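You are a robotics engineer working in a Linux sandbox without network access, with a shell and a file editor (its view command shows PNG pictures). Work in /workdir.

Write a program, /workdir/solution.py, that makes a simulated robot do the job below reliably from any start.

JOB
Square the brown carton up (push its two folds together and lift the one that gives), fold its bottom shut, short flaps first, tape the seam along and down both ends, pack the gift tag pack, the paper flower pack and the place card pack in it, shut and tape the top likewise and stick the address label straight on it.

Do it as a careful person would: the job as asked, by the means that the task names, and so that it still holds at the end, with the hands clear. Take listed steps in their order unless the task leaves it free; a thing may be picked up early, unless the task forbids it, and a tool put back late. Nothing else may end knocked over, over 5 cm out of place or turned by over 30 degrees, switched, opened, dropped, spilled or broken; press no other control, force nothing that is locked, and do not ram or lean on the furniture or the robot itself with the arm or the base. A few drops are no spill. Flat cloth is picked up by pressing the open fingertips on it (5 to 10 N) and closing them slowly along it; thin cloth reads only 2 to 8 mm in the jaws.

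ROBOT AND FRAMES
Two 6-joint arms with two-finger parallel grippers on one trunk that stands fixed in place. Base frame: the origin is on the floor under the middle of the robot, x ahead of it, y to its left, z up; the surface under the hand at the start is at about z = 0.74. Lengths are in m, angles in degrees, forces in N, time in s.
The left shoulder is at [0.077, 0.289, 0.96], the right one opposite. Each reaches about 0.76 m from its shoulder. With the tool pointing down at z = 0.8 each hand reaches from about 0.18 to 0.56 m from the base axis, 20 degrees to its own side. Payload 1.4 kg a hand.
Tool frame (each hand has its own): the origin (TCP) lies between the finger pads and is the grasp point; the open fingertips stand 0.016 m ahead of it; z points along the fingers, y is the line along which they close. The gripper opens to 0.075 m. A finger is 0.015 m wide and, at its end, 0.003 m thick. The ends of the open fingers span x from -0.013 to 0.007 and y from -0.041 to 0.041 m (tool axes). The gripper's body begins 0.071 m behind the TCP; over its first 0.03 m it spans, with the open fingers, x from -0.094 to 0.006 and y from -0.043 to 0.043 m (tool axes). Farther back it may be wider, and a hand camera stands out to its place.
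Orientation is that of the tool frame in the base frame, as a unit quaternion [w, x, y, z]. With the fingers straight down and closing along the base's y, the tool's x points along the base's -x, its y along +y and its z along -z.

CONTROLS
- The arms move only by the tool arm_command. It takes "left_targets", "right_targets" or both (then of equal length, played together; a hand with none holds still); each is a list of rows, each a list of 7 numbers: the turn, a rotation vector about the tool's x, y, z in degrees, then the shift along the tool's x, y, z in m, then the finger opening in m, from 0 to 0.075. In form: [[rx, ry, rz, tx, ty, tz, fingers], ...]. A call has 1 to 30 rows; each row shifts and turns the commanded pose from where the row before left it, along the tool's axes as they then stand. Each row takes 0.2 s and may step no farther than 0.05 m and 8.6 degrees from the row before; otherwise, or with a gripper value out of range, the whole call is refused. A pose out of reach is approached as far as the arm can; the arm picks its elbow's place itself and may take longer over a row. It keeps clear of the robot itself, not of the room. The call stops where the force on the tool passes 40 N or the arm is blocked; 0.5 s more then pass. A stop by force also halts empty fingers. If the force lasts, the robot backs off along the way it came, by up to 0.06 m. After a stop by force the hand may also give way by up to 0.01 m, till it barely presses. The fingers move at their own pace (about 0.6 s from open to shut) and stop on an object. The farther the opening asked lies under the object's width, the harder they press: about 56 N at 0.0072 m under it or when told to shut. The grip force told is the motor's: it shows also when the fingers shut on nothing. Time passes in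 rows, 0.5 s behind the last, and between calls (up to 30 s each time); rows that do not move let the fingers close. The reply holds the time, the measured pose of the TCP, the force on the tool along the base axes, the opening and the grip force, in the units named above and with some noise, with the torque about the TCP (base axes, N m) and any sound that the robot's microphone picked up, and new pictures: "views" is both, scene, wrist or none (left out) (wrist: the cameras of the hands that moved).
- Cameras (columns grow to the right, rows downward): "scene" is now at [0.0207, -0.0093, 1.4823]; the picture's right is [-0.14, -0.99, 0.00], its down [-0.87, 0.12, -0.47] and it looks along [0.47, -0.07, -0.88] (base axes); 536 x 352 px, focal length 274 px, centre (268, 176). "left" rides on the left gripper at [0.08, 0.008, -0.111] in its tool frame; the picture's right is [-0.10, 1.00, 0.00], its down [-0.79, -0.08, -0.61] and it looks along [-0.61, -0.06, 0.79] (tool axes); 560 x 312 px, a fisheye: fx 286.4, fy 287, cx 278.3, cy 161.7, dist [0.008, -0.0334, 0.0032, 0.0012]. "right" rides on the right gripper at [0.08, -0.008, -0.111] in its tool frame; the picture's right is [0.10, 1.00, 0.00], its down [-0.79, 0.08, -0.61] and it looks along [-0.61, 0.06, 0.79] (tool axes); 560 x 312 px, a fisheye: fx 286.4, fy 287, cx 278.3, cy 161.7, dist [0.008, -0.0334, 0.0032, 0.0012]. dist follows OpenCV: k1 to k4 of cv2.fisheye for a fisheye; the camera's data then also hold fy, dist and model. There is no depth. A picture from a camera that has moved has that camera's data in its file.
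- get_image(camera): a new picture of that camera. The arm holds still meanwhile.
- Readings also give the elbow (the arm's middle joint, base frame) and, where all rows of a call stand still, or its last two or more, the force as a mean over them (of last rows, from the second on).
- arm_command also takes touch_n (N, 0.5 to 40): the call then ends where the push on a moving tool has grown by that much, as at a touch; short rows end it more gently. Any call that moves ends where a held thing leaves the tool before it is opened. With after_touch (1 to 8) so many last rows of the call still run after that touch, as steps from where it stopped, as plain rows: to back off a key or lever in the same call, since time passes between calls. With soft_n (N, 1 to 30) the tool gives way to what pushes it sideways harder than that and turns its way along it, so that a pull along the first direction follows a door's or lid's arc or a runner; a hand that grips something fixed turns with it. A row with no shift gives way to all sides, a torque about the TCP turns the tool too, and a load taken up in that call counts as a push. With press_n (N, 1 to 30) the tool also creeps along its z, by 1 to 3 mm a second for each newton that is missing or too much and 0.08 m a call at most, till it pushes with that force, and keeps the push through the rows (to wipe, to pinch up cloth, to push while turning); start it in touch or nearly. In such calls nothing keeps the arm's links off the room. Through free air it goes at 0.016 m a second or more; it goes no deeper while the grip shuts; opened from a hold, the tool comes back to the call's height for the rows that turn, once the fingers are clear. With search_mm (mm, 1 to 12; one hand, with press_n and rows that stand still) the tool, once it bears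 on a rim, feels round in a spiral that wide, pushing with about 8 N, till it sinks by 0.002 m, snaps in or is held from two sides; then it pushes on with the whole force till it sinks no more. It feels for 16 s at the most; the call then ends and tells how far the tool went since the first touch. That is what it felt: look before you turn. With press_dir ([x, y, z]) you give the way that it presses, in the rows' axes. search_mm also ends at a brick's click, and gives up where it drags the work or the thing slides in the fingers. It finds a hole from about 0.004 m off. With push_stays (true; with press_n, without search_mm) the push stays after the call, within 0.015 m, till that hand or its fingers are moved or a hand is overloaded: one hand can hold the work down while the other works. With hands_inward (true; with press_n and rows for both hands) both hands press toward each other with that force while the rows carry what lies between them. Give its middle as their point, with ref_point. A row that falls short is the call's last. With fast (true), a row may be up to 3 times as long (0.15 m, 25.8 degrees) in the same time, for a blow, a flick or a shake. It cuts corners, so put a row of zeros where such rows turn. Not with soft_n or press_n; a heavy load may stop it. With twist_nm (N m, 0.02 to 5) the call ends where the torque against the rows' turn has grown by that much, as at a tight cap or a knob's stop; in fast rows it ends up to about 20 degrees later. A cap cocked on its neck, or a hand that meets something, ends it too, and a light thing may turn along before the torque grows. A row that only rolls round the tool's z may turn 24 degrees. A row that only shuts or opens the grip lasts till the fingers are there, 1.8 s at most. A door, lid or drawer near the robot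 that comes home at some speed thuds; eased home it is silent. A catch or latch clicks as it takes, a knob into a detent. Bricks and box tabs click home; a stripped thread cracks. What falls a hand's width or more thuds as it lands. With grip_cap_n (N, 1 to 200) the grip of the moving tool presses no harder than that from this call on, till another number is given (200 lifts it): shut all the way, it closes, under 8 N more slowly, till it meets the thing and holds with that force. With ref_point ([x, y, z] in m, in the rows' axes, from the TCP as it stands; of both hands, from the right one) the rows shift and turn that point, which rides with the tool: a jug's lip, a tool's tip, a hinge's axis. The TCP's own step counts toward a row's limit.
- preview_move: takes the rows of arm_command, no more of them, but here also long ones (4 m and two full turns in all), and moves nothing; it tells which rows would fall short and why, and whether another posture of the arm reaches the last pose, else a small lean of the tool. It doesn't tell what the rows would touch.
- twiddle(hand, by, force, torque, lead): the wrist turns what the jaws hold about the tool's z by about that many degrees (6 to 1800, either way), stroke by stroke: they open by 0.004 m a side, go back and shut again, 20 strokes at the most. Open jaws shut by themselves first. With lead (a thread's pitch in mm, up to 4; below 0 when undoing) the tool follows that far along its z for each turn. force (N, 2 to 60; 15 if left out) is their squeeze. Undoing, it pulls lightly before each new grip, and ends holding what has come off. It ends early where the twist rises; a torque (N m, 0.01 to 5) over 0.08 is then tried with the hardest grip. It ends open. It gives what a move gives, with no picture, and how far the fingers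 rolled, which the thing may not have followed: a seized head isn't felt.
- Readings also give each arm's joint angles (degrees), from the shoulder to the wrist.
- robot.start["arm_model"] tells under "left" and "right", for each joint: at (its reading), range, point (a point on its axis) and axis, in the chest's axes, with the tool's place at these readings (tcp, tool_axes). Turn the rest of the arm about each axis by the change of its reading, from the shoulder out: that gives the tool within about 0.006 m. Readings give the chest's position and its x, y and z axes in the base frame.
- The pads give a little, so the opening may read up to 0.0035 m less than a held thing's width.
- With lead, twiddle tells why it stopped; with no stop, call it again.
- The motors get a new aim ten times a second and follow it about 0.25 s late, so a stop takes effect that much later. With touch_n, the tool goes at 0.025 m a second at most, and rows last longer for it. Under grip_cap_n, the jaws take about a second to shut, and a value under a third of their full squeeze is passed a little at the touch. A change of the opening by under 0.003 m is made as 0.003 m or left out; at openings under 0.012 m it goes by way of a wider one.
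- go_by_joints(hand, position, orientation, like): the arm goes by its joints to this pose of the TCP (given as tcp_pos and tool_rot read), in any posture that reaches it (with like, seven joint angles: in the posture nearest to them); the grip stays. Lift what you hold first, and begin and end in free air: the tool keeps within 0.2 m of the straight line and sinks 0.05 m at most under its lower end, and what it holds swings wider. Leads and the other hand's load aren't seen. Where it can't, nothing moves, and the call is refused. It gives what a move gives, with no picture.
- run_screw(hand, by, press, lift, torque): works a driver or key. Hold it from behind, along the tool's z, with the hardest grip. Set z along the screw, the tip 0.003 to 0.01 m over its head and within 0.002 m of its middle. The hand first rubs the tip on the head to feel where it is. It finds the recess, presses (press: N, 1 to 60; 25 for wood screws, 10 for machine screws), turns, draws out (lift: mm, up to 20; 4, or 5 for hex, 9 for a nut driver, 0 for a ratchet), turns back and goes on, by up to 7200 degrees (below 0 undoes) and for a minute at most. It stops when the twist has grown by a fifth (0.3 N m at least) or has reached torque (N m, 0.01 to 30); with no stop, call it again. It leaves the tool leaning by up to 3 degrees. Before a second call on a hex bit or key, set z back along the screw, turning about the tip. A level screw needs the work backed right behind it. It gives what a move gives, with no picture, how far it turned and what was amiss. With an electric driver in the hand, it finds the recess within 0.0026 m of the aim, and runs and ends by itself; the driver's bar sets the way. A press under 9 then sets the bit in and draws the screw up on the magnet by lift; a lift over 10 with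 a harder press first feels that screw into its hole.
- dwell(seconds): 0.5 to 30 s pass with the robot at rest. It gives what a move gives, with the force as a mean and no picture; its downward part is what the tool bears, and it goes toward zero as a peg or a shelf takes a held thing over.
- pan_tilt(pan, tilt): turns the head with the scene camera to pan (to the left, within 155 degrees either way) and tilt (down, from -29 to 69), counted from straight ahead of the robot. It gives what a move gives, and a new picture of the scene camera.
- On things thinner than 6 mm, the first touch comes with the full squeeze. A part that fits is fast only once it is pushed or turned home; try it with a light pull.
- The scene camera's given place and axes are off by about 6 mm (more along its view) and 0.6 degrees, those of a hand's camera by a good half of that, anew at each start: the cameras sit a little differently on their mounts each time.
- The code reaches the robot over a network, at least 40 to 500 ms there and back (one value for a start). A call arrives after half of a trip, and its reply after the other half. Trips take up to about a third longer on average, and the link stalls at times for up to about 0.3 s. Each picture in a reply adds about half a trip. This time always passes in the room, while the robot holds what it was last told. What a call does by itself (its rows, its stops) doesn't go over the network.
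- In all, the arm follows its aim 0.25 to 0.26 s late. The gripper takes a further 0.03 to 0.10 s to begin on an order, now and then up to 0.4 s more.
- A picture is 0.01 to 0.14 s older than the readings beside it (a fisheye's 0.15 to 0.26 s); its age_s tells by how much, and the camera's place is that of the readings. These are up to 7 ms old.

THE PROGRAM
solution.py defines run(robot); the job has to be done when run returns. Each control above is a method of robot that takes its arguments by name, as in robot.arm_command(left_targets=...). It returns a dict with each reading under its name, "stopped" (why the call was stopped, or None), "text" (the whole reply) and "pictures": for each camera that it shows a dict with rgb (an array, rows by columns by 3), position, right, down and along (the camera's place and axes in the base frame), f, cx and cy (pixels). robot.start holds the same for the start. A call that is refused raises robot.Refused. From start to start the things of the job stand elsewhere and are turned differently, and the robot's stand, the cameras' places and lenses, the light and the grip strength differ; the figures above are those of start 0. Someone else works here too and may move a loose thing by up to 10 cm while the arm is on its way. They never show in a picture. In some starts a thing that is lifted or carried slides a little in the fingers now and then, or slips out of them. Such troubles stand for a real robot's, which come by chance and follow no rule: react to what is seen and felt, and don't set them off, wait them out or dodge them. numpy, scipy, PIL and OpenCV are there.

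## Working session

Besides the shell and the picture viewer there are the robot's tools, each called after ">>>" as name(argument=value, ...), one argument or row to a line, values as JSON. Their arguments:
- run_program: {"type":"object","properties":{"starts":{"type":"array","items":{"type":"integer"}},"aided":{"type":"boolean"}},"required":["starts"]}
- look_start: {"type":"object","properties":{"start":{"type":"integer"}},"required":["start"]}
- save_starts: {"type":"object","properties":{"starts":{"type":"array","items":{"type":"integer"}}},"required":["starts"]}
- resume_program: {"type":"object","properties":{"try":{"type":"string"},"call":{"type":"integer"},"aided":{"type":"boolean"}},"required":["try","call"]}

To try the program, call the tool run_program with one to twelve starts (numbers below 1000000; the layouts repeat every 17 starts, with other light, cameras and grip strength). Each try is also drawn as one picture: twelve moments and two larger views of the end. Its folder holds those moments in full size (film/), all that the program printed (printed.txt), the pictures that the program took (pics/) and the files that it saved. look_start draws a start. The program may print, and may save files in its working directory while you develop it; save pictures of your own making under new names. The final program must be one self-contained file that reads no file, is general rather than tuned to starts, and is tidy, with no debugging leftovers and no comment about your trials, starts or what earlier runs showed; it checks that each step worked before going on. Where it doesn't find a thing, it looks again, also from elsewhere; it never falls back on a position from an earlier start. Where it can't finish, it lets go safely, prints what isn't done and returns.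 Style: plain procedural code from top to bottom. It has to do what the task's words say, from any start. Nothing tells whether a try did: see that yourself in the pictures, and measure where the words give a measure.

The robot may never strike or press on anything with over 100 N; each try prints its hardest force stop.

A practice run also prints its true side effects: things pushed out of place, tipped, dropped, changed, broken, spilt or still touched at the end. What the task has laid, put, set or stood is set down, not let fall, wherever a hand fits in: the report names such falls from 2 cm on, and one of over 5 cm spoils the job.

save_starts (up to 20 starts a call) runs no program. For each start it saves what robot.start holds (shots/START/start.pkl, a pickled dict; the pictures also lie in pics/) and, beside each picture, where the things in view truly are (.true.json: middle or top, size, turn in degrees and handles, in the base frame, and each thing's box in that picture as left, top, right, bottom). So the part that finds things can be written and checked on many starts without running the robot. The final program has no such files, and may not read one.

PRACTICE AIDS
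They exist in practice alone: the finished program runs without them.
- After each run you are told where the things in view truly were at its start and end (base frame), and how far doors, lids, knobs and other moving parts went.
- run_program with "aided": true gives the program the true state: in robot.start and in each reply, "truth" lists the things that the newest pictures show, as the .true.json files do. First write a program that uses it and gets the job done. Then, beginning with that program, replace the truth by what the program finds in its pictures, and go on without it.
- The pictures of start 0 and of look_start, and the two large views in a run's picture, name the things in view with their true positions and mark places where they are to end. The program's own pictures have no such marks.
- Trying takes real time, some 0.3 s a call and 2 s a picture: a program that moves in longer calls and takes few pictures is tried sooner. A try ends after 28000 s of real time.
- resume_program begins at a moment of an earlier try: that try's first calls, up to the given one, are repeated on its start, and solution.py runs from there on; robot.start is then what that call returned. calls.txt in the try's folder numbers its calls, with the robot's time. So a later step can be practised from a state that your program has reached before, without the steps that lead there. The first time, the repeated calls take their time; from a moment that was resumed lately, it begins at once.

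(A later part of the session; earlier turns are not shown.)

```bash
cd /workdir; cat src/f_survey.py src/g_carton.py
```

```text
# ---------------------------------------------------------------- getting to know the room and the robot's errors

CAMERA = vec(0.08, 0, -0.111)
HEAD = (-15, 60)


def viewpoints(h, target, near, far, lean=55):
    """Sets of joint angles, clear of everything, from which the hand's camera has the target in view."""
    azimuth, tilt, distance, roll = np.random.default_rng(0).uniform((0, 0, near, 0), (360, lean, far, 360), (4000, 4)).T
    sights = rot(Z, azimuth) @ rot(Y, tilt) @ rot(Z, roll) @ DOWN
    tools = sights @ rot(Y, 22)
    q = [ik(h, p, R) for p, R in zip(target - sights[:, :, 2] * distance[:, None] - tools @ CAMERA, tools)]
    q = np.array([angles for angles in q if leeway(angles) > 6] + [JOINT_LOW])
    q = q[:-1][((room_gap(h, q) > 0.05) & (arm_gap({h: q, OTHER[h]: joints(OTHER[h])}) > 0.07))[:-1]]
    if len(q) == 0:
        raise Trouble('no place for the hand to look from')
    return q


def varied(q, start, count):
    """Some of these postures, as unlike each other as can be, in an order that makes short ways."""
    weights, chosen, order = (1.5, 1.5, 1, 1, 1, 0.6), [q[0]], [start]
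    while len(chosen) < min(count, len(q)):
        chosen.append(q[np.linalg.norm((q[:, None] - np.array(chosen)) * weights, axis=2).min(1).argmax()])
    while chosen:
        order.append(chosen.pop(int(np.argmin([np.linalg.norm(order[-1] - angles) for angles in chosen]))))
    return order[1:]


def look_from(h, goal):
    travel(grip=0.075, **{h: goal})
    fingers(h, 0.075, hold=0)
    return look(h)


def look_round(h, target, count):
    """Pictures of a target with the hand's camera, from several sides."""
    for q in varied(viewpoints(h, target, 0.3, 0.42), joints(h), count):
        yield look_from(h, (*fk(h, q), []))


def look_along(h, target, way):
    """A near picture of a target with the hand's camera, taken about in that direction."""
    views = viewpoints(h, target, 0.2, 0.28, 70)
    p, R = fk(h, views)
    sights = target - p - R @ CAMERA
    best = np.argmax(sights @ way / np.linalg.norm(sights, axis=1) - 0.002 * np.linalg.norm(views - joints(h), axis=1))
    return look_from(h, (p[best], R[best], []))


def turn_head(pan, tilt):
    return develop('scene', call('pan_tilt', pan=pan, tilt=tilt))


def carton_edges(pic, guess, least):
    """Points on the flat carton's outline, in its own frame, with the normals and pixels of their edges in the picture."""
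    def model(v):
        return placed([(colour, (c - Z * TABLE) @ turn(vec(*v[4:], 0)).T + Z * (TABLE + v[3])) for colour, c in SHAPES['flat carton']], v)
    v, _ = search(pic, model, np.r_[guess, 0, 0, 0], 0.07, (-12, -8, -4, 0, 4, 8, 12))
    v, share = fit([pic], model, v, (0.02, 0.02, 4, 0.025, 5, 5), (24, 16, 12, 8, 5, 3, 3))
    weights, normals, pixels, _ = outline(pic, model(v), 3)
    good = np.abs(misses(pic, model(v), (weights, normals, pixels))) < (1.5 if share > least else 0)
    return weights[good] @ np.vstack([c for _, c in SHAPES['flat carton']]), normals[good], pixels[good]


def solve_errors(pics):
    """The errors of the arms and of the cameras' mounts that make all pictures of the flat carton agree.

    Where the hands begin, their readings are taken to be right within a few millimetres."""
    first = {h: joints(h, S['robot'].start) for h in HANDS}
    usual = np.r_[[0, 0.8, 0, 0, 0, 0, 0, 0, 0, 0, -0.8] * 2, np.zeros(18), WHERE['flat carton']]
    spread = np.r_[[0.5, 0.6, 0.6, 2.5, 1.3, 3.5, 14, 7, 6, 0.35, 0.6] * 2, [0.25, 0.25, 0.15, 2.2, 2.2, 2.2] * 2,
                   0.45, 0.45, 0.2, 2.5, 2.5, 4, 0.03, 0.03, 3]

    def unpack(x):
        x = usual + x * spread
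        return dict(zip(HANDS, x[:22].reshape(2, 11))), dict(zip(HANDS + ('scene',), x[22:40].reshape(3, 6))), x[40:]

    def corrected(errors, mount):
        return [{**pic, **camera_pose(pic, errors, mount[pic['camera']])} for pic in pics]

    def residuals(x):
        errors, mount, v = unpack(x)
        return np.concatenate([(fk(h, first[h], errors[h])[0] - fk(h, first[h], AS_READ)[0]) / (0.0025, 0.0035, 0.003) for h in HANDS]
                              + [((project(pic, points @ rot(Z, v[2]).T + flat(v)) - pixels) * normals).sum(1)
                                 for pic, (points, normals, pixels) in zip(corrected(errors, mount), edges)])
    x = np.zeros(len(spread))
    for least in (0.55, 0.45, 0.45):
        errors, mount, v = unpack(x)
        edges = [carton_edges(pic, v, least) for pic in corrected(errors, mount)]
        for scale in (30, 10, 3, 2, 2):
            r = residuals(x)
            J = np.column_stack([residuals(x + d) - r for d in np.eye(len(x)) * 0.01]) * 100
            w = np.r_[np.ones(6), 0.015 / (1 + (r[6:] / scale) ** 2)]
            x -= np.linalg.solve(J.T @ (J * w[:, None]) + np.eye(len(x)), J.T @ (w * r) + x)
        used = [pic['camera'] for pic, e in zip(pics, edges) if len(e[0]) > 40]
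        if len(used) == len(pics):
            break
    S['seen'] = ('calibration', used.count('left'), used.count('right'), round(float(np.median(np.abs(r))), 2))  #dev
    if min(used.count(h) for h in HANDS) < 3 or 'scene' not in used or np.median(np.abs(r)) > 1.3:
        raise Trouble('the pictures of the carton do not agree')
    S['errors'], S['mount'], v = unpack(x)
    note('flat carton', v)
    aim_as_told()


def note_surroundings():
    """The leaflet, other things and a wall stand behind and beside the work; the hands keep out of there."""
    far, edge = max(0.58, WHERE['flat carton'][0] + 0.21), WHERE['feeder'][1] - 0.08
    ROOM['beyond'] = [(vec(far + 0.14, edge - 0.3, 0.835), rot(Y, 23), vec(0.09, 0.3, 0.19)),
                      (vec(WHERE['feeder'][0] + 0.35, 0.3, TABLE), np.eye(3), vec(0.2, 0.3, 0.09)),
                      (vec(0.4, min(-0.77, WHERE['gun'][1] - 0.3) - 0.1, 1), np.eye(3), vec(1, 0.1, 1))]


def look_over():
    """Looks the table over, from several head poses if need be."""
    WHERE.clear()
    ROOM.clear()
    ROOM['beyond'] = [(vec(0.45, 0, TABLE), np.eye(3), vec(0.3, 0.7, 0.08)), (vec(0.4, -0.87, 1), np.eye(3), vec(1, 0.1, 1))]
    travel(**AWAY)
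    locate('flat carton', turn_head(*HEAD), USUAL_AREA['flat carton'], 0.35, every_turn('flat carton'))
    S['colours'].clear()
    survey(develop('scene', S['reply']))
    for head in ((5, 66), (-35, 56), (-15, 48)):
        if len(WHERE) < len(USUAL_AREA):
            survey(turn_head(*head))
            survey(turn_head(*HEAD))
    for name in ('flat carton', 'gun', 'feeder'):
        if name not in WHERE:
            raise Trouble('the %s is not found' % name)
    note_surroundings()


def calibrate():
    """Finds the things, then learns from pictures of the flat carton how far the arms and cameras are off."""
    look_over()
    before, pics = WHERE['flat carton'], []
    for h in HANDS:
        pics += look_round(h, flat(before, TABLE), 6 + 2 * S['attempt'])
        travel(**{h: AWAY[h]})
    pics.append(look('scene'))
    if not locate('flat carton', pics[-1], before, 0.12, (-8, 0, 8)) or np.any(np.abs(WHERE['flat carton'] - before) > (0.004, 0.004, 1.5)):
        raise Trouble('the flat carton has moved')
    solve_errors(pics)
    survey(develop('scene', S['reply']))


def find_again(name, hands=HANDS):
    """Takes the hands out of the way and looks for a thing all over the table: with the head, then with their cameras."""
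    guess = WHERE.get(name, USUAL_AREA[name])
    travel(**{h: AWAY[h] for h in hands})
    if locate(name, look('scene'), guess, 0.35, every_turn(name)):
        return
    found = any(locate(name, turn_head(*head), guess, 0.35, every_turn(name)) for head in ((-40, 56), (10, 64)))
    turn_head(*HEAD)
    for h in hands:
        found = found or any(locate(name, pic, guess, 0.25, every_turn(name)) for pic in look_round(h, flat(guess, TABLE), 4))
        travel(**{h: AWAY[h]})
    if not found:
        raise Trouble('the %s is not found' % name)


def find_packs():
    for name in PACKS:
        if name not in WHERE:
            find_again(name)
    S['table edge'] = min(WHERE['flat carton'][0] - 0.12, *(WHERE[name][0] - 0.035 for name in PACKS))


def reach_over(h, name, hover):
    """Brings a hand over a thing and finds that with the hand's camera. Tells whether it is still about where it was."""
    before = WHERE[name]
    if locate(name, look_from(h, hover), before, 0.11, (-24, -12, 0, 12, 24)):
        return np.all(np.abs(WHERE[name] - before) < (0.025, 0.025, 20))
    find_again(name, [h])
    stayed = np.all(np.abs(WHERE[name] - before) < (0.008, 0.008, 8))
    if stayed:
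        travel(**{h: hover})
    return stayed


# ---------------------------------------------------------------- the carton, once it is squared

LENGTH, WIDTH, HEIGHT, FLAP = 0.224, 0.154, 0.091, 0.076
STANCES = {'lying': (TABLE + 0.0785, rot(Y, -90)), 'on its flaps': (TABLE + 0.1215, np.eye(3)), 'upright': (TABLE + 0.0475, np.eye(3))}
LONG, SHORT = slice(4, 6), slice(6, 8)


def carton_parts(v):
    """The numbers are x, y, turn and shear, then how far the upper and any lower flaps (far, near, left, right) lean inward."""
    height, axes = STANCES[S['stance']]
    across = rot(Z, v[3]) @ X
    height -= (S['stance'] == 'lying') * (1 - cos(v[3])) * WIDTH / 2
    parts = [block(NOTHING, vec(WIDTH + 0.003, LENGTH + 0.003, HEIGHT), np.column_stack([across, Y, Z]))]
    for k, angle in enumerate(v[4:]):
        up, short = (Z, -Z)[k // 4], k // 2 % 2
        hinge, along, size = ((across * WIDTH / 2, Y, LENGTH - 0.01), (Y * LENGTH / 2, across, WIDTH - 0.008))[short]
        hinge = hinge * (1, -1)[k % 2]
        way = up * cos(angle) - unit(hinge - along * (hinge @ along)) * sin(angle)
        parts.append(block(hinge + up * (HEIGHT / 2 - 0.003 * short) + way * FLAP / 2, vec(size, FLAP, 0.003),
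                           np.column_stack([along, way, np.cross(along, way)])))
    return [('brown', corners @ axes.T + Z * height) for corners in parts]


def carton_model(v):
    return placed(carton_parts(v), v)


def note_carton(v):
    note('carton', v, carton_parts(v))


def foresee(stance, v):
    """Keeps a way in which the carton may stand after the next moves; the last of them is the intended one."""
    S['guesses'] = [(stance, v)] + (S['guesses'] or [(S['stance'], WHERE['carton'])])


def foresee_flaps(pair, angle):
    v = WHERE['carton'].copy()
    v[pair] = angle
    foresee(S['stance'], v)


def carton():
    """The middle of the carton's rim, and its axes: y lies along the seam."""
    v = WHERE['carton']
    return flat(v, STANCES[S['stance']][0] + HEIGHT / 2), rot(Z, v[2])


def lookout(h):
    """A pose from which the hand's camera sees the carton from the hand's own side."""
    target = flat(WHERE['carton'], STANCES[S['stance']][0] + 0.03)
    poses = []
    for azimuth, tilt, distance in ((60, 55, 0.34), (45, 58, 0.34), (75, 55, 0.34), (60, 45, 0.32), (35, 50, 0.32), (90, 50, 0.32)):
        sight = rot(Z, -SIDE[h] * azimuth) @ rot(Y, -tilt) @ DOWN
        R = sight @ rot(Y, 25)
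        poses.append((target - sight[:, 2] * distance - R @ CAMERA, R, []))
    return max(poses, key=lambda goal: min(3, leeway(ik(h, *goal[:2])), room_gap(h, ik(h, *goal[:2]), 0.075) * 100))


def carton_fits(pics, guesses, turns):
    """Lays the carton on the pictures in one guessed way after another. Gives the share that fits, the stance and the numbers."""
    for S['stance'], guess in guesses:
        spread = np.r_[0.01, 0.01, 5, 2, np.full(len(guess) - 4, 5)]
        for pic, reach in zip([None] + pics, (0, 0.13, 0.04, 0.04)):
            start = guess if pic is None else search(pic, carton_model, guess, reach, turns)[0]
            v, share = fit(pics, carton_model, start, spread, (12, 12, 8, 5, 3, 3))
            yield share, S['stance'], v


def watch(turns=(-8, 0, 8), enough=0.5, trust=0.05):
    """Looks at the carton with the head's and the free hands' cameras and notes how it stands.

    Where the pictures hardly decide, the way that was intended counts for a little more."""
    hands = [h for h in HANDS if not S['held'][h]]
    for _ in range(3):
        guesses = S['guesses'] or [(S['stance'], WHERE['carton'])]
        S['stance'], expected = guesses[0]
        note_carton(expected)
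        travel(grip=0.075, **{h: lookout(h) for h in hands})
        pics, fits = [look(camera) for camera in ['scene'] + hands], []
        for found in carton_fits(pics, guesses, turns):
            fits.append(found)
            if found[0] > enough:
                break
        share, S['stance'], v = fits[np.argmax([found[0] + trust * (k <= len(pics)) for k, found in enumerate(fits)])]
        S['seen'] = ('carton', len(fits), round(float(share), 2))  #dev
        note_carton(v)
        if share <= 0.36:
            travel(**AWAY)
            pic = look('scene')
            fits = [(*search(pic, carton_model, guess, 0.16, np.arange(-90, 90, 10)), S['stance']) for S['stance'], guess in guesses]
            v, _, S['stance'] = max(fits, key=lambda found: found[1])
            note_carton(v)
        elif np.linalg.norm(v[:2] - expected[:2]) < 0.06:
            S['guesses'] = []
            return pics
        S['guesses'] = [(S['stance'], v)] + guesses
    raise Trouble('the carton does not look as it should')


def has_moved(name, model):
    """Tells from a picture of the scene whether a thing has left its place, and notes the new one."""
    pic = look('scene')
    here = search(pic, model, WHERE[name], 0.003, (0,))[1]
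    v, match = search(pic, model, WHERE[name], 0.13, (-20, -10, 0, 10, 20))
    S['seen'] = (name, round(float(here), 2), round(float(match), 2))  #dev
    if match < here + 0.04 or np.linalg.norm(v[:2] - WHERE[name][:2]) < 0.009:
        return False
    note(name, v, carton_parts(v) if name == 'carton' else None)
    return True


def approach(goal, *stage, grip=0.0, hands=HANDS):
    """Brings the hands to goal(h, *stage) beside the carton, and makes sure that it is still there."""
    confirmed = False
    for _ in range(4):
        before = WHERE['carton']
        travel(grip=grip, **{h: goal(h, *stage) for h in hands})
        if confirmed or not has_moved('carton', carton_model):
            return
        watch()
        confirmed = np.linalg.norm(WHERE['carton'][:2] - before[:2]) < 0.008
    raise Trouble('the carton does not stay in its place')


def working_spot(y=-0.17, wanted=0.155):
    """Where the carton can be worked on, near this y and with its middle about that far from the other things."""
    spots = np.array([(x, y, 0.76) for x in np.arange(0.41, 0.451, 0.01) for y in np.arange(-0.26, -0.165, 0.01)])
    room = np.min([outside(spots, box) for name in (*PACKS, 'feeder') for box in ROOM.get(name, ())], 0)
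    usual = vec(0.43 + 0.15 * (WHERE['carton'][0] - 0.43), y, 0.76)
    return flat(spots[np.argmax(3 * np.minimum(room, wanted) - np.linalg.norm((spots - usual) * (2, 1, 1), axis=1))])
```

```bash
cd /workdir; cat src/h_fold.py src/k_run.py
```

```text
# ---------------------------------------------------------------- squaring the carton and folding its flaps

def squaring_place():
    """The nearest place where both hands can work on the flat carton, and from where it need not go to the right, which would skew it."""
    v = WHERE['flat carton']
    return vec(np.clip(v[0], 0.41, 0.44), min(v[1], -0.245), np.clip(v[2], -4, 4))


def find_flat_carton():
    travel(**{h: (flat(WHERE['flat carton'], 0.92) + vec(-0.07, SIDE[h] * 0.3, 0), rot(Y, -20) @ DOWN, []) for h in HANDS})
    if not locate('flat carton', look('scene'), WHERE['flat carton'], 0.13, np.arange(-36, 37, 6)):
        find_again('flat carton')
        note('flat carton', np.r_[WHERE['flat carton'][:2], wrap(WHERE['flat carton'][2], 180)])


def line_up():
    """Slides the flat carton under two fingertips to where it can be squared."""
    def goal(h, v, up, down=0.0, drag=NOTHING):
        s = SIDE[h]
        return tip(flat(v, 0.751 - 0.002 * s + up) + rot(Z, v[2]) @ Y * s * 0.12, rot(X, -s * 20) @ rot(Y, lean) @ DOWN, drag - Z * down)
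    for _ in range(4):
        v, wanted = WHERE['flat carton'], squaring_place()
        if np.all(np.abs(wanted - v) < (0.02, 0.02, 6)):
            return
        lean = 8 if wanted[0] > v[0] + 0.01 else -12
        travel(grip=0.0, **{h: goal(h, v, 0.05) for h in HANDS})
        if not has_moved('flat carton', model_of('flat carton')):
            drag = {h: 3 * unit(goal(h, wanted, 0)[0] - goal(h, v, 0)[0]) for h in HANDS}
            both(goal, [(v, 0.016)], step=0.018)
            both(goal, [(v, 0), (v, 0, 4), (v, 0, 8)], step=0.008)
            go(**{h: [goal(h, v + (wanted - v) * t, 0, 8, drag[h]) for t in (0.1, 0.4, 0.7, 1)] for h in HANDS}, step=0.012)
            both(goal, [(wanted, 0), (wanted, 0.05)], step=0.02)
            note('flat carton', wanted)
        find_flat_carton()
    raise Trouble('the flat carton does not slide')


def flex(height, push):
    """Pushes the folds together and lifts the right one half way, once. Tells whether it gave.

    A flat carton gives only to a push along the plane between its layers. So the left fingers' corner rests on the table,
    and the right fingers' corner is set at this height above it."""
    corner = {h: vec(0.006, -SIDE[h] * 0.003, 0.016) for h in HANDS}
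    level = dict.fromkeys(HANDS, TABLE)
    v = WHERE['flat carton']
    W = rot(Z, v[2])

    def goal(h, out, up=None, angle=2.0, force=0.0):
        s = SIDE[h]
        R = W @ rot(X, -s * 22) @ rot(Y, -20) @ DOWN
        if h == 'left':
            y, z = 0.185 + max(out, 0.006), 0.002 if up is None else up
        else:
            y, z = -0.035 - 0.15 * cos(angle) - out, 0.15 * (sin(angle) - sin(2)) + (height if up is None else up)
        at = flat(v, level[h] + z) + W @ Y * (y - s * 0.0003 * force)
        return at - R @ corner[h], R, [(W @ vec(0, -s * force, -0.12 * force * (s > 0)), corner[h])]

    def place(h):
        return pose(h)[0] + pose(h)[1] @ corner[h]

    def span():
        return np.linalg.norm(place('left') - place('right'))
    travel(grip=0.0, **{h: goal(h, 0.014, 0.045) for h in HANDS})
    if has_moved('flat carton', model_of('flat carton')):
        return False
    both(goal, [(0.014, 0.014)], step=0.016)
    both(goal, [(0.014, -0.005)], step=0.0065)
    S['level'] = {h: place(h)[2] + 0.28 * (place(h)[2] - TABLE + 0.005) - 0.0022 for h in HANDS}
    level.update(S['level'])
    both(goal, [(0.014, 0.012), (0.007, 0.012), (0.007,)], step=0.007)
    level['right'] += S['level']['right'] + height - place('right')[2]
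    both(goal, [(-0.008,), (-0.008, None, 2, 5)], step=0.005)
    gave = False
    if span() > 0.353:
        both(goal, [(-0.006, None, *w) for w in ((2, push), (8, push), (14, push - 2), (22, 12), (32, 8), (46, 5))], step=0.01)
        gave = 0.33 < span() < 0.355
        if gave:
            call('dwell', seconds=3)
        both(goal, [(-0.006, None, angle, 4) for angle in (32, 18, 6)], step=0.016)
    pushed = (place('left') - flat(v)) @ W @ Y - 0.185
    both(goal, [(0.016, 0.013), (0.016, 0.05)], step=0.016)
    note('flat carton', v + flat(W @ Y * pushed))
    return gave


def ease_creases():
    for height, push in ((0.0105, 19), (0.009, 22), (0.0105, 22), (0.012, 22), (0.0105, 24), (0.0075, 24)):
        find_flat_carton()
        line_up()
        if flex(height, push):
            S['stance'] = 'lying'
            note_carton(np.r_[WHERE['flat carton'], -82, np.zeros(8)])
            del ROOM['flat carton']
            return
    raise Trouble('neither fold of the carton gives')


def square():
    """Pushes the folds together, lifts the right one and folds it well over, since it springs back."""
    def at(y, z):
        v = WHERE['carton']
        return flat(v, z) + rot(Z, v[2]) @ Y * (0.106 - 0.075 * sin(v[3]) + y)

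    def hand(y, z, lean, fy=0, fz=0):
        W = rot(Z, WHERE['carton'][2])
        return tip(at(y, z), W @ rot(X, lean) @ rot(Y, -20) @ DOWN, W @ vec(0, fy, fz))

    def lifter(angle, lean, fy, fz, shift=0.0, deep=0.012):
        return hand(shift - 0.213 - 0.152 * cos(angle) + deep * sin(lean) - 0.004 * cos(lean),
                    0.744 + 0.152 * sin(angle) - deep * cos(lean) - 0.004 * sin(lean), lean, fy, fz)
    if WHERE['carton'][3] > -7:
        return
    approach(lambda h: hand(0.018, 0.79, -20) if h == 'left' else hand(-0.385, 0.79, 3))
    shift = np.clip(WHERE['flat carton'][1] + 0.125 - at(0, 0)[1], -0.055, 0)
    for shear in (-65, -45, -25, 0):
        foresee('lying', np.r_[at(shift * (shear > -30) - 0.111 + 0.075 * sin(shear), 0)[:2], WHERE['carton'][2], shear, np.zeros(8)])
    left, right = (S['level'][h] + 0.003 for h in HANDS)
    go(left=[hand(0.018, left + 0.01, -20)], right=[hand(-0.385, right + 0.01, 3)], step=0.02)
    go(left=[hand(0.016, left + 0.001, -20), hand(0.005, left, -20, -3, -3), hand(0.005, left, -20, -12, -6)],
       right=[hand(-0.383, right + 0.001, 3), hand(-0.374, right + 0.001, 3, 3), hand(-0.367, right + 0.001, 3, 14, -1)], step=0.007)
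    go(left=[hand(0.005, left + up, -20, fy, fz) for up, fy, fz in ((0, -12, -6), (0, -10, -6), (0.001, -6, -4), (0.002, -3, -2),
                                                                    (0.004, -2, 0), (0.009, -2, 0), (0.017, -2, 0))],
       right=[lifter(9, 3, 14, -1, deep=0.008)] + [lifter(*w, -1) for w in ((16, 3, 12), (30, 0, 8), (45, -5, 4), (60, -15, 3),
                                                                             (72, -22, 3), (84, -30, 3))], step=0.012)
    go(left=[hand(0.005 + shift, 0.76, -25, -3), hand(0.007 + shift, 0.756, -35, -1)],
       right=[lifter(84, -30, 2, -1, shift), lifter(98, -40, 3, -8, shift)], step=0.012)
    go(left=[hand(0.02 + shift, 0.82, -25), hand(0.06 + shift, 0.89, -25), hand(0.215 + shift, 0.94, -25)])
    go(right=[lifter(angle, -35, 1, -4, shift) for angle in (115, 128, 138)], step=0.012)
    call('dwell', seconds=11)
    go(right=[lifter(angle, -30, 0, -1, shift) for angle in (120, 105, 90)] + [hand(-0.25 + shift, 0.91, -25), hand(-0.3 + shift, 0.94, -10)], step=0.015)
    watch()
    if WHERE['carton'][3] < -7:
        raise Trouble('the carton does not stay square')


def stand_up():
    """Pinches the upper flap that faces the robot and stands the carton on its far end, at the working spot."""
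    def pinch(hinge, heading, slope, back=0.0):
        F = rot(Z, heading) @ rot(Y, slope)
        z = F @ rot(Z, -10) @ X
        return hinge - F[:, 0] * (0.052 + back), frame(z, np.cross(-F[:, 2], z)), []

    def before(h, lower, back):
        W = rot(Z, WHERE['carton'][2])
        return pinch(flat(WHERE['carton'], 0.894) - W @ (X * HEIGHT / 2 + lower * vec(0.012, 0, 0.022)), WHERE['carton'][2], 35, back)

    def tipped(angle, slope, lift=0.0, back=0.0):
        return pinch(S['spot'] + vec(-0.075, 0, TABLE + lift) + rot(Y, angle) @ vec(-HEIGHT - (0.004 if taped else FLAP), 0, 0.15), 0, slope, back)
    if S['stance'] != 'lying':
        return
    taped = len(WHERE['carton']) == 8
    S['spot'] = working_spot(-0.21, 0.2) if taped else working_spot()
    if not 0.385 < WHERE['carton'][0] < 0.5:
        slide_to_spot()
    travel(left=AWAY['left'])
    approach(before, 0.3, 0.07, grip=0.07, hands=['right'])
    go(right=[before('right', 1, 0.04), before('right', 1, 0)], step=0.02)
    go(right=[before('right', 0, 0)], grip=0.0, hold=3, step=0.01)
    if gap('right') < 0.001:
        raise Trouble('the flap is not in the fingers')
    foresee('lying', np.r_[S['spot'][:2] - (0.06, 0), 0, WHERE['carton'][3:]])
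    foresee('upright' if taped else 'on its flaps', np.r_[S['spot'][:2], 0, WHERE['carton'][3:]])
    aloft = flat(WHERE['carton'], 0.94 if taped else 0.978) - X * 0.02
    go(right=[pinch(aloft, WHERE['carton'][2], 62), tipped(68, 75, 0.028)], step=0.016)
    go(right=[tipped(68, 75), tipped(78, 76), tipped(90, 76)], step=0.012)
    fingers('right', 0.05)
    go(right=[tipped(90, 65, back=0.055)], step=0.02)
    watch()
    if S['stance'] == 'lying':
        raise Trouble('the carton does not stand')


RAMPS = {'left': rot(X, -45) @ rot(Y, -35) @ rot(Z, -90) @ DOWN, 'right': rot(X, 46) @ rot(Y, -4) @ DOWN}


def spread_long_flaps():
    """Bends the long flaps outward, out of the short ones' way, by pressing the fingers' slopes on their edges."""
    def goal(h, angle, out=0, down=0, up=0.0):
        (rim, W), s = carton(), SIDE[h]
        return tip(rim + W @ vec(-s * (0.051 + FLAP * sin(angle)), s * 0.02, FLAP * cos(angle) - 0.012 + up), W @ RAMPS[h], W @ vec(-s * out, 0, -down))
    if WHERE['carton'][LONG].max() < -6:
        return
    approach(goal, 0, 0, 0, 0.045)
    foresee_flaps(LONG, -12)
    both(goal, [(0, 0, 0, 0.005), (0, 1, 1), (10, 2.5, 5), (20, 3, 6), (28, 3, 6)], step=0.008, hold=10)
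    both(goal, [(10,), (0,), (0, 0, 0, 0.05)], step=0.015)
    watch()
    if WHERE['carton'][LONG].max() > 1:
        raise Trouble('a long flap leans inward')


def spread_short_flaps():
    """Bends the short flaps outward, out of the hand's way."""
    def goal(h, angle, out=0, down=0, up=0.0):
        (rim, W), s = carton(), SIDE[h]
        return tip(rim + W @ vec(0, s * (0.087 + FLAP * sin(angle)), FLAP * cos(angle) - 0.02 + up),
                   W @ rot(X, -s * 45) @ rot(Z, -s * 90) @ DOWN, W @ vec(0, s * out, -down))
    if WHERE['carton'][SHORT].max() < -12:
        return
    approach(goal, 0, 0, 0, 0.05)
    foresee_flaps(SHORT, -24)
    both(goal, [(0, 0, 0, 0.005), (0, 1, 1), (10, 2, 3), (25, 2, 4), (45, 2, 4)], step=0.01, hold=10)
    both(goal, [(20,), (0,), (0, 0, 0, 0.05)], step=0.02)
    watch()
    if WHERE['carton'][SHORT].max() > -5:
        raise Trouble('a short flap stays in the way')


def fold_short_flaps():
    """Folds the short flaps far into the carton and holds them there, so that they spring back to about level."""
    def goal(h, angle, radius=0.058, out=0.0, force=0.0):
        (rim, W), s = carton(), SIDE[h]
        return tip(rim + W @ (vec(0, s * 0.108, -0.004) + rot(X, s * angle) @ vec(0, s * (0.004 + out), radius)),
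                   W @ rot(Y, -12) @ rot(X, -s * np.interp(angle, (0, 90, 150), (48, 37, 26))) @ rot(Z, -s * 90) @ DOWN,
                   W @ rot(X, s * angle) @ Y * -s * force)
    approach(goal, 0, 0.11, 0.06)
    foresee_flaps(SHORT, 88)
    both(goal, [(0, 0.045, 0.06), (0, 0.05, 0.03)], step=0.02)
    both(goal, [(0, 0.05)] + [(angle, 0.058, 0, 3.5) for angle in range(15, 151, 15)], step=0.01)
    call('dwell', seconds=6)
    depth = carton()[0][2] - max(fingertips(h)[2] for h in HANDS)
    print('depth %.3f' % depth, end=' ')  #dev
    both(goal, [(110,), (90,), (70,), (50,), (20, 0.1, 0.03)], step=0.015)
    watch()
    if depth < 0.02 or WHERE['carton'][SHORT].min() < 55:
        raise Trouble('a short flap does not fold')


def fold_long_flaps():
    """Folds the long flaps shut and holds them there. They spring back to about 50 degrees."""
    def goal(h, angle, inward=0, down=0, up=0.0):
        (rim, W), s = carton(), SIDE[h]
        angle = min(0, WHERE['carton'][LONG][HANDS.index(h)]) if angle is None else angle
        u = FLAP * sin(angle) - 0.025
        v = max(FLAP * cos(angle) - 0.008, u * cos(angle) / max(sin(angle), 1e-3) + 0.003)
        return tip(rim + W @ vec(s * (FLAP - u), s * 0.035, v + up), W @ RAMPS[h], W @ vec(-s * inward, 0, -down))
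    approach(goal, None, 0, 0, 0.035)
    foresee_flaps(LONG, 52)
    both(goal, [(None, 0, 0, 0.005), (None, 1, 1), (10, 2.5, 6), (20, 3, 8)], step=0.008)
    both(goal, [(32, 3, 8), (45, 2, 7), (60, 1, 7), (75, 0.5, 7), (90, 0, 8)], step=0.01)
    call('dwell', seconds=8)
    height = max(fingertips(h)[2] for h in HANDS) - carton()[0][2]
    print('height %.3f' % height, end=' ')  #dev
    both(goal, [(75,), (60,), (50,), (45, 0, 0, 0.04)], step=0.015)
    watch()
    if height > 0.018 or WHERE['carton'][LONG].min() < 30:
        raise Trouble('a long flap does not fold')


def open_up():
    straighten(20)
    spread_long_flaps()
    spread_short_flaps()


def fold_shut():
    straighten(20)
    if WHERE['carton'][LONG].max() < 35:
        spread_long_flaps()
        fold_short_flaps()
    fold_long_flaps()
    S['strips'] = [0, 0]


# ---------------------------------------------------------------- the job

TAPING = [('taping one half of the %s', tape_right_half), ('turning the carton round for the %s', half_turn),
          ('taping the other half of the %s', tape_right_half)]
JOB = [('finding the things', calibrate),
       ('finding the packs', find_packs),
       ('laying the tape gun ready', park_gun),
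       ('easing the creases', ease_creases),
       ('squaring the carton', square),
       ('standing it bottom up', stand_up),
       ('folding the bottom shut', fold_shut),
       *((words % 'bottom', step) for words, step in TAPING),
       ('tipping the carton over', tip_over),
       ('standing it on its bottom', stand_up),
       ('spreading the top flaps', open_up),
       *(('packing the ' + name, pack, name) for name in PACKS),
       ('looking the packed carton over', watch),
       ('folding the top shut', fold_shut),
       *((words % 'top', step) for words, step in TAPING),
       ('sticking the label on', stick_label),
       ('putting the tape gun back', put_gun_back)]


def clear_hands():
    """After a trouble: draws the hands back from whatever they are near, and sets down what the right one still holds."""
    aim_as_told()
    play({'right': S['told']['right'][None]}, hold=7)
    if gap('right') < 0.015:
        if S['held']['right'] == 'gun':
            ROOM['standing gun'] = [(flat(pose('right')[0], TABLE) + X * 0.1, np.eye(3), vec(0.2, 0.2, 0.09))]
        S['held']['right'] = None
    for h in HANDS:
        if not S['held'][h]:
            fingers(h, max(S['grip'][h], 0.015))
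        p, R = pose(h)
        if S['held'][h] != 'gun' and room_gap(h, joints(h)) < 0.03:
            go(**{h: [(p - R[:, 2] * 0.04 + Z * 0.04, R, [])]}, step=0.015)
    if S['held']['right'] == 'gun':
        at, axes = roller()
        if axes[2, 2] < 0.7:
            go(right=[gun_goal(at + vec(0, -0.01, 0.06), axes), gun_goal(vec(at[0], min(at[1], S['parking'][1] + 0.04), at[2] + 0.06), axes)], step=0.02)
            swing_gun(*lying(S['parking'], 0.045))
        lay_gun(S['parking'])
    elif S['held']['right']:
        set_back(S['held']['right'])


def insist(words, step, *arguments):
    """Does a step. After a trouble it finds out how things stand and takes the step up again. Tells whether it worked."""
    for S['attempt'] in range(4):
        try:
            if S['attempt']:
                clear_hands()
                if 'carton' in WHERE:
                    travel(**AWAY)
                    watch(turns=(-30, -15, 0, 15, 30), enough=0.7, trust=0)
            step(*arguments)
            done(words)  #dev
            return True
        except Trouble as trouble:
            print('Trouble in %s: %s' % (words, trouble))
            troubled()  #dev
    return False


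def withdraw():
    clear_hands()
    if S['held']['left']:
        label_back()
    travel(grip=0.075, **AWAY)


def run(robot):
    begin(robot)
    steps = list(JOB)
    while steps and insist(*steps[0]):
        steps.pop(0)
    WHERE.pop('carton', None)
    insist('taking the hands away', withdraw)
    print('Not done: ' + '; '.join(step[0] for step in steps) + '.' if steps else 'The job is done.')
```

```bash
cd /workdir; cat src/i_tape.py
```

```text
# ---------------------------------------------------------------- the tape gun

# A grip is the tool's place and axes in the gun's frame, and how far it slants across the handle.
TAPING_GRIP = (HANDLE, frame(-Z, X), 0)
MOVING_GRIPS = [(vec(min(-0.215, lean / 1000 - 0.2), 0.033, 0.003 if slant else -0.005), rot(X, slant) @ rot(Y, -lean) @ rot(Z, flip) @ DOWN, slant)
                for slant in (0, -20, 20, -35, 35, -50)
                for lean, flip in ((0, 0), (10, 0), (20, 0), (30, 0), (38, 0), (15, 180), (0, 180), (-15, 180), (-30, 180), (-40, 180))]


def gun_goal(roller, axes, force=None, weight=4.0):
    """The right hand's goal that has the gun's roller at a place, pushing with that force."""
    at, R, _ = S['gun grip']
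    return roller + axes @ at, axes @ R, [(f, (point - at) @ R) for f, point in ((force, NOTHING), (Z * weight, ROLL)) if np.any(f)]


def lying(v, up=0.0):
    return flat(v, GUN_HEIGHT + up), rot(Z, v[2])


def at_handle(grip, v, back=0.0):
    """The right hand's goal at the handle of the lying gun, or that far before it."""
    (at, R, slant), (roller, G) = grip, lying(v)
    return roller + G @ (at + rot(X, slant) @ Z * back), G @ R, []


def roller():
    """Where the gun's roller is, and the gun's axes."""
    (p, R), (at, G, _) = pose('right'), S['gun grip']
    return p - R @ G.T @ at, R @ G.T


def swing_gun(to, axes):
    start, first = roller()
    v = rotvec(first.T @ axes)
    go(right=[gun_goal(start + (to - start) * t, first @ turn(v * t)) for t in np.linspace(0.1, 1, 10)], step=0.04)


def parking_place():
    """A place for the gun, clear of the flat carton, where the hand can take it in the grip for taping."""
    carton_room = [(flat(v, GUN_HEIGHT), rot(Z, v[2]), vec(0.122, 0.186, 0.1)) for v in (WHERE['flat carton'], squaring_place())]
    for y in np.arange(-0.585, -0.72, -0.01):
        heading = math.degrees(math.atan2(y + 0.3, 0.32)) + 78
        G = rot(Z, heading)
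        place = vec(0.38, y, GUN_HEIGHT) - G @ HANDLE
        if all(outside(place + G @ ROLL, box) > 0.115 and outside(place, box) > 0.06 for box in carton_room):
            break
    return vec(*place[:2], heading)


def moving_grip(to):
    """The most upright grip in which the hand gets to the gun, and with it to that place."""
    return max(MOVING_GRIPS, key=lambda grip: min(3, ease('right', at_handle(grip, WHERE['gun'], 0.01), 0.055) + 3,
                                                  *(leeway(ik('right', *at_handle(grip, v, 0.04)[:2])) for v in (WHERE['gun'], to))))


def take_gun(to=None):
    """Takes the gun up in the grip for taping, or takes hold of it to move it to a place."""
    for _ in range(4):
        grip = TAPING_GRIP if to is None else moving_grip(to)
        if leeway(ik('right', *at_handle(grip, WHERE['gun'])[:2])) < -19:
            raise Trouble('the tape gun is out of reach')
        at, R, slants = grip
        if not reach_over('right', 'gun', at_handle((at + X * 0.08 * (R[0, 0] > 0), R, slants), WHERE['gun'], 0.13)):
            continue
        go(right=[at_handle(grip, WHERE['gun'], back) for back in (0.05, 0)], step=0.025, grip=0.052 if slants else 0.06)
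        fingers('right', 0.0, hold=4 if slants else 2, squeeze=8 if slants else 200)
        if 0.017 < gap('right') < (0.045 if slants else 0.027):
            S.setdefault('gun home', WHERE['gun'])
            S['gun grip'], S['held']['right'] = grip, 'gun'
            del ROOM['gun']
            if not slants:
                go(right=[gun_goal(*lying(WHERE['gun'], 0.04))], step=0.02)
            return
        fingers('right', 0.06)
        go(right=[at_handle(grip, WHERE['gun'], 0.1)])
    raise Trouble('the tape gun cannot be gripped')


def lay_gun(v):
    """Carries the gun to a place and lays it down. In a slanting grip it is only dragged there."""
    grip = S['gun grip']
    if grip[2]:
        go(right=[at_handle(grip, v)], step=0.015)
    else:
        go(right=[gun_goal(*lying(v, 0.04))], step=0.035)
        go(right=[gun_goal(*lying(v, 0.008)), at_handle(grip, v)], step=0.014)
    let_go('right', 0.052 if grip[2] else 0.06)
    note('gun', v)
    go(right=[at_handle(grip, v, 0.09)])


def topple_gun(v):
    """Pushes the gun that stands on its roll over onto its flat side. The fingertips rise with the roll's face."""
    def goal(R, out, up):
        return tip(flat(v, TABLE + up) - way * (0.027 + finger_stands_out(R, way, 0.02) + out), R)
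    way = -rot(Z, v[2]) @ Y
    R = max((aimed(azimuth, tilt, roll) for tilt in (55, 40, 20) for azimuth in range(-120, 31, 15) for roll in (0, 90, -90)),
            key=lambda R: min(8, ease('right', goal(R, 0.02, 0.068), 0.0), leeway(ik('right', *goal(R, -0.06, 0.116)[:2]))) + 3 * R[:, 2] @ way)
    travel(grip=0.0, right=goal(R, 0.03, 0.13))
    go(right=[goal(R, 0.02, 0.068)], step=0.02)
    go(right=[goal(R, -0.045, 0.114), goal(R, -0.06, 0.116), goal(R, -0.03, 0.17)], step=0.01)


def sight_gun(pic, guesses, reach, turns):
    """Notes the gun as lying or as standing, whichever fits a picture better. Gives that name, if any, and both places."""
    found = {name: sight(model_of(name), pic, guess, reach, turns) for name, guess in guesses.items()}
    name = max(found, key=lambda name: found[name][1])
    if found[name][1]:
        for other in found:
            ROOM.pop(other, None)
        note(name, found[name][0])
    return found[name][1] and name, {name: v for name, (v, _) in found.items()}


def find_fallen_gun():
    """Finds the gun after it has left the fingers, and lays it flat if it stands on its roll."""
    for _ in range(4):
        travel(**AWAY)
        name, guesses = sight_gun(turn_head(-40, 56), dict.fromkeys(('gun', 'standing gun'), (0.52, -0.55, 0)), 0.3, every_turn('gun'))
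        turn_head(*HEAD)
        if not name:
            find_again('gun')
            name, guesses = 'gun', dict.fromkeys(guesses, WHERE['gun'])
        name = sight_gun(look_along('right', ROOM[name][1][0], vec(0.4, -0.2, -0.9)), guesses, 0.12, np.arange(-30, 31, 10))[0] or name
        if name == 'gun':
            return
        topple_gun(WHERE[name])
    raise Trouble('the tape gun does not lie flat')


def move_gun(to):
    if 'gun' not in ROOM:
        find_fallen_gun()
    for _ in range(4):
        if np.linalg.norm(WHERE['gun'][:2] - to[:2]) < 0.025 and abs(wrap(WHERE['gun'][2] - to[2])) < 10:
            return
        take_gun(to)
        lay_gun(to)
        find_again('gun', ['right'])
    raise Trouble('the tape gun does not get to its place')


def park_gun():
    S['parking'] = parking_place()
    move_gun(S['parking'])


def put_gun_back():
    move_gun(S.get('gun home', WHERE['gun']))


# ---------------------------------------------------------------- taping

def holding_seam(up, down=0.0):
    """The left hand's goal with a fingertip on each long flap, near the seam's left end."""
    rim, W = carton()
    return tip(rim + W @ Y * 0.07 + Z * up, W @ rot(X, -48) @ rot(Z, -90) @ DOWN, -Z * down)


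def backing(out=0.0, up=0.0, force=0.0):
    """The left hand's goal with its fingertips on the left end wall."""
    rim, W = carton()
    return tip(rim + W @ vec(0, 0.117 + out, up - 0.03), W @ rot(Y, -12) @ rot(X, -40) @ DOWN, -W @ Y * force)


def lay_strip():
    """Holds the long flaps shut and tapes the seam from beyond its middle to the right end and down that wall."""
    def roll(*stages, step=0.01, **other):
        go(right=[gun_goal(rim + W @ (drift + (0, y, z)), axes, W @ vec(0, *force)) for y, z, force in stages], step=step, **other)
        trace((roller()[0] - rim) @ W - drift * Z)  #dev
        return (roller()[0] - rim) @ W - drift * Z

    def steer(*stages, **options):
        drift[0] -= roll(*stages, **options)[0]
    approach(lambda h: holding_seam(0.08), grip=0.052, hands=['left'])
    go(left=[holding_seam(*w) for w in ((0.04, 2), (0.02, 8), (0.003, 13))], step=0.012)
    rim, W = carton()
    axes, drift = frame(-W @ X, W @ vec(0, 0.105, -1)), np.zeros(3)
    top, end = 0.0155, -0.126
    take_gun()
    swing_gun(rim + W @ vec(0, -0.22, 0.055), axes)
    steer((-0.02, 0.05, (0, 0)), step=0.03)
    foresee_flaps(LONG, 90)
    for _ in range(3):
        z = roll((0, top - 0.016, (0, 0)))[2]
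        drift[2] += z - top
        if z > top - 0.01:
            break
    steer((0, top, (0, -7)), (0.03, top, (0, -7)))
    steer((-0.04, top, (-1.5, -7)))
    steer((-0.1, top, (-1.5, -7)))
    go(left=[holding_seam(0.012), holding_seam(0.035), backing(0.02, 0.055), backing(0.014)], grip=0.0, step=0.025)
    roll((-0.112, top, (0, -6)), (-0.124, top - 0.006, (0, -2.5)), (-0.132, -0.008, (0, -0.5)), left=[backing()])
    push = 9.5 + 1.5 * S['strips'][0]
    for z, down in ((-0.016, 0), (-0.058, 1), (-0.008, -1)):
        roll((end, z, (push, -down)), left=[backing(force=push - 1)], step=0.008)
    S['strips'][0] += 1
    roll((end - 0.012, -0.008, (0, 0)), (-0.23, 0.055, (0, 0)), left=[backing(0.004), backing(0.03, 0.06)], step=0.025)
    swing_gun(*lying(S['parking'], 0.045))
    lay_gun(S['parking'])


def tape_shows(pics, points, across):
    """Whether the pictures show tape at these points of the carton: they are warmer in colour than the card to their sides."""
    rim, W = carton()
    more = []
    for pic in pics:
        pixels = project(pic, rim + (points[:, None] + np.outer((-0.046, -0.038, -0.006, 0.006, 0.038, 0.046), X)) @ W.T)
        warm, free = sample(pic['warm'], pixels), sample(pic['free'], pixels).min(1) > 0.99
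        facing = (pic['at'] - rim - points @ W.T) @ W @ across > 0.06
        more.append(np.where(free & facing, warm[:, 2:4].mean(1) - np.median(warm[:, [0, 1, 4, 5]], axis=1), -1))
    if np.sort(np.max(more, 0))[0] < 0.18: print('tape', np.sort(np.max(more, 0) * 100).round().astype(int)[[0, 1, -1]], end=' ')  #dev
    return np.mean(np.max(more, 0) > 0.1) > 0.9


def half_is_taped():
    """Tape has to show on the top and on the end wall. Where the light hides it, three strips and flaps that stay shut will do."""
    pics = watch()
    if S['strips'][0] >= 3:
        return WHERE['carton'][LONG].min() > 75
    rim, W = carton()
    top, wall = np.outer(np.linspace(0.01, -0.105, 12), Y) + Z * 0.003, np.outer(np.linspace(-0.008, -0.04, 5), Z) - Y * 0.114
    if tape_shows(pics, top, Z) and tape_shows(pics, wall, -Y):
        return True
    pics.append(look_along('right', rim + W @ wall[2], W @ vec(0, 0.9, -0.4)))
    return tape_shows(pics, top, Z) and tape_shows(pics, wall, -Y)


def tape_right_half():
    move_gun(S['parking'])
    while not (S['strips'][0] and half_is_taped()):
        if S['strips'][0] > 3:
            raise Trouble('the tape does not stick')
        straighten()
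        lay_strip()


# ---------------------------------------------------------------- turning the carton

def aimed(azimuth, tilt, roll=0):
    """The tool's axes when it leans from straight down toward a heading; unrolled, its camera is underneath."""
    return rot(Z, azimuth) @ rot(Y, -tilt) @ rot(Z, roll) @ DOWN


def finger_stands_out(R, way, depth):
    """How far the shut fingers reach from their tips in a level direction, within that height above the tips."""
    ends = np.array([(x, y, 0) for x in (-0.009, 0.006) for y in (-0.003, 0.003)])
    roots = np.array([(x, y, -0.087) for x in (-0.095, 0.006) for y in (-0.026, 0.026)])
    points = np.vstack([ends + (roots - ends) * t for t in np.linspace(0, 1, 30)]) @ R.T
    return (points[points[:, 2] <= depth] @ way).max()


def push_round(contact, normal, wanted):
    """Turns the carton to the wanted heading with two fingertips on opposite walls, and brings it to the working spot."""
    def goal(h, t, out=0.0, up=0.0):
        (rim, _), s = carton(), SIDE[h]
        W = rot(Z, WHERE['carton'][2] + wrap(wanted - WHERE['carton'][2], 360) * t)
        outward = W @ normal * s
        R = aimed(-62, 48) if h == 'left' else aimed(65, 40)
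        at = rim + flat(S['spot'] - rim) * t + W @ contact * s + Z * (up - 0.02)
        return tip(at + outward * (finger_stands_out(R, -outward, 0.022) + out), R)
    approach(goal, 0, 0.016, 0.05)
    for t in (0.33, 0.67, 1):
        v = WHERE['carton']
        foresee(S['stance'], np.r_[v[:2] + (S['spot'][:2] - v[:2]) * t, v[2] + wrap(wanted - v[2]) * t, v[3:]])
    both(goal, [(0, 0.016), (0,)], step=0.015)
    both(goal, [(t,) for t in np.linspace(0.1, 1, 10)], step=0.018)
    both(goal, [(1, 0.018), (1, 0.022, 0.065)], step=0.02)
    watch(turns=(-16, -8, 0, 8, 16))


def rename_ends():
    """Counts the carton's ends the other way round."""
    v = WHERE['carton'].copy()
    v[2] = wrap(v[2] + 180)
    v[4:] = v[4:].reshape(-1, 2)[:, ::-1].ravel()
    note_carton(v)
    S['strips'].reverse()


def straighten(within=7):
    """Turns the carton till its seam runs from left to right, and keeps it near the working spot."""
    for _ in range(5):
        heading = WHERE['carton'][2]
        astray = np.linalg.norm(WHERE['carton'][:2] - S['spot'][:2]) > 0.045
        if abs(heading) < within and not astray:
            return
        if abs(heading) < (25 * astray if WHERE['carton'][LONG].min() > 30 else 50):
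            slide_to_spot()
        elif abs(heading) > 40:
            push_round(vec(math.copysign(0.052, heading), 0.114, 0), Y, 0)
        else:
            push_round(vec(-0.079, math.copysign(0.082, heading), 0) * math.copysign(1, heading), -X * math.copysign(1, heading), 0)
    raise Trouble('the carton does not turn')


def half_turn():
    """Turns the taped half of the seam to the left."""
    S['spot'] = working_spot()
    for _ in range(6):
        if not S['strips'][0]:
            return straighten()
        if WHERE['carton'][2] < -85:
            rename_ends()
        else:
            push_round(vec(-0.079, 0.082, 0), -X, -102)
    raise Trouble('the carton does not turn')


def clasp(h, part, angle, x, z, out=0.0, force=0.0):
    """A hand's goal with its fingertips on an end wall, that part of the way to the working spot. The hand rolls with the angle."""
    v, s = WHERE['carton'], SIDE[h]
    W = rot(Z, v[2] * (1 - part))
    R = rot(Y, angle - 55) @ rot(X, -58) @ rot(Z, 20) if h == 'left' else rot(Y, 0.55 * angle - 70) @ rot(X, 42) @ rot(Z, -45)
    return tip(flat(v) + (S['spot'] - flat(v)) * part + W @ vec(x, s * (0.117 + out), z), R @ DOWN, force * (0.03 * Z - s * W @ Y))


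def slide_to_spot():
    """Slides the carton to the working spot between the fingertips."""
    z = STANCES[S['stance']][0] + 0.015
    approach(clasp, 0, 45, 0, z + 0.05, 0.035)
    foresee(S['stance'], np.r_[S['spot'][:2], 0, WHERE['carton'][3:]])
    both(clasp, [(0, 45, 0, z, 0.012)], step=0.02)
    both(clasp, [(0, 45, 0, z, 0, 1), (0, 45, 0, z, 0, 8), (1, 45, 0, z, 0, 8)], step=0.01)
    both(clasp, [(1, 45, 0, z), (1, 45, 0, z, 0.02), (1, 45, 0, z + 0.05, 0.04)], step=0.015)
    watch()


def tip_over():
    """Clasps the carton's end walls near the robot and lifts it, so that it swings over and lies with its open end to the robot."""
    if S['stance'] != 'on its flaps':
        return
    straighten()
    S['spot'] = flat((0.425, working_spot(-0.21, 0.2)[1]))
    approach(clasp, 0, 0, -0.046, 0.87, 0.035)
    for stance in ('upright', 'lying'):
        foresee(stance, np.r_[S['spot'][:2], np.zeros(6)])
    both(clasp, [(0, 0, -0.046, 0.84, 0.012)], step=0.02)
    both(clasp, [(0, 0, -0.046, 0.84, 0, 1), (0, 0, -0.046, 0.84, 0, 16)], step=0.008)
    both(clasp, [(*w, 0, 16) for w in ((0.1, 15, -0.038, 0.872), (0.3, 30, -0.025, 0.893), (0.6, 45, -0.012, 0.905), (0.9, 60, 0, 0.906),
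                                       (1, 80, -0.004, 0.886), (1, 90, -0.014, 0.862))], step=0.012)
    both(clasp, [(1, 90, -0.014, 0.866), (1, 90, -0.014, 0.868, 0.02), (1, 60, -0.03, 0.92, 0.04)], step=0.015)
    watch()
    if S['stance'] == 'on its flaps':
        raise Trouble('the carton does not tip over')
```

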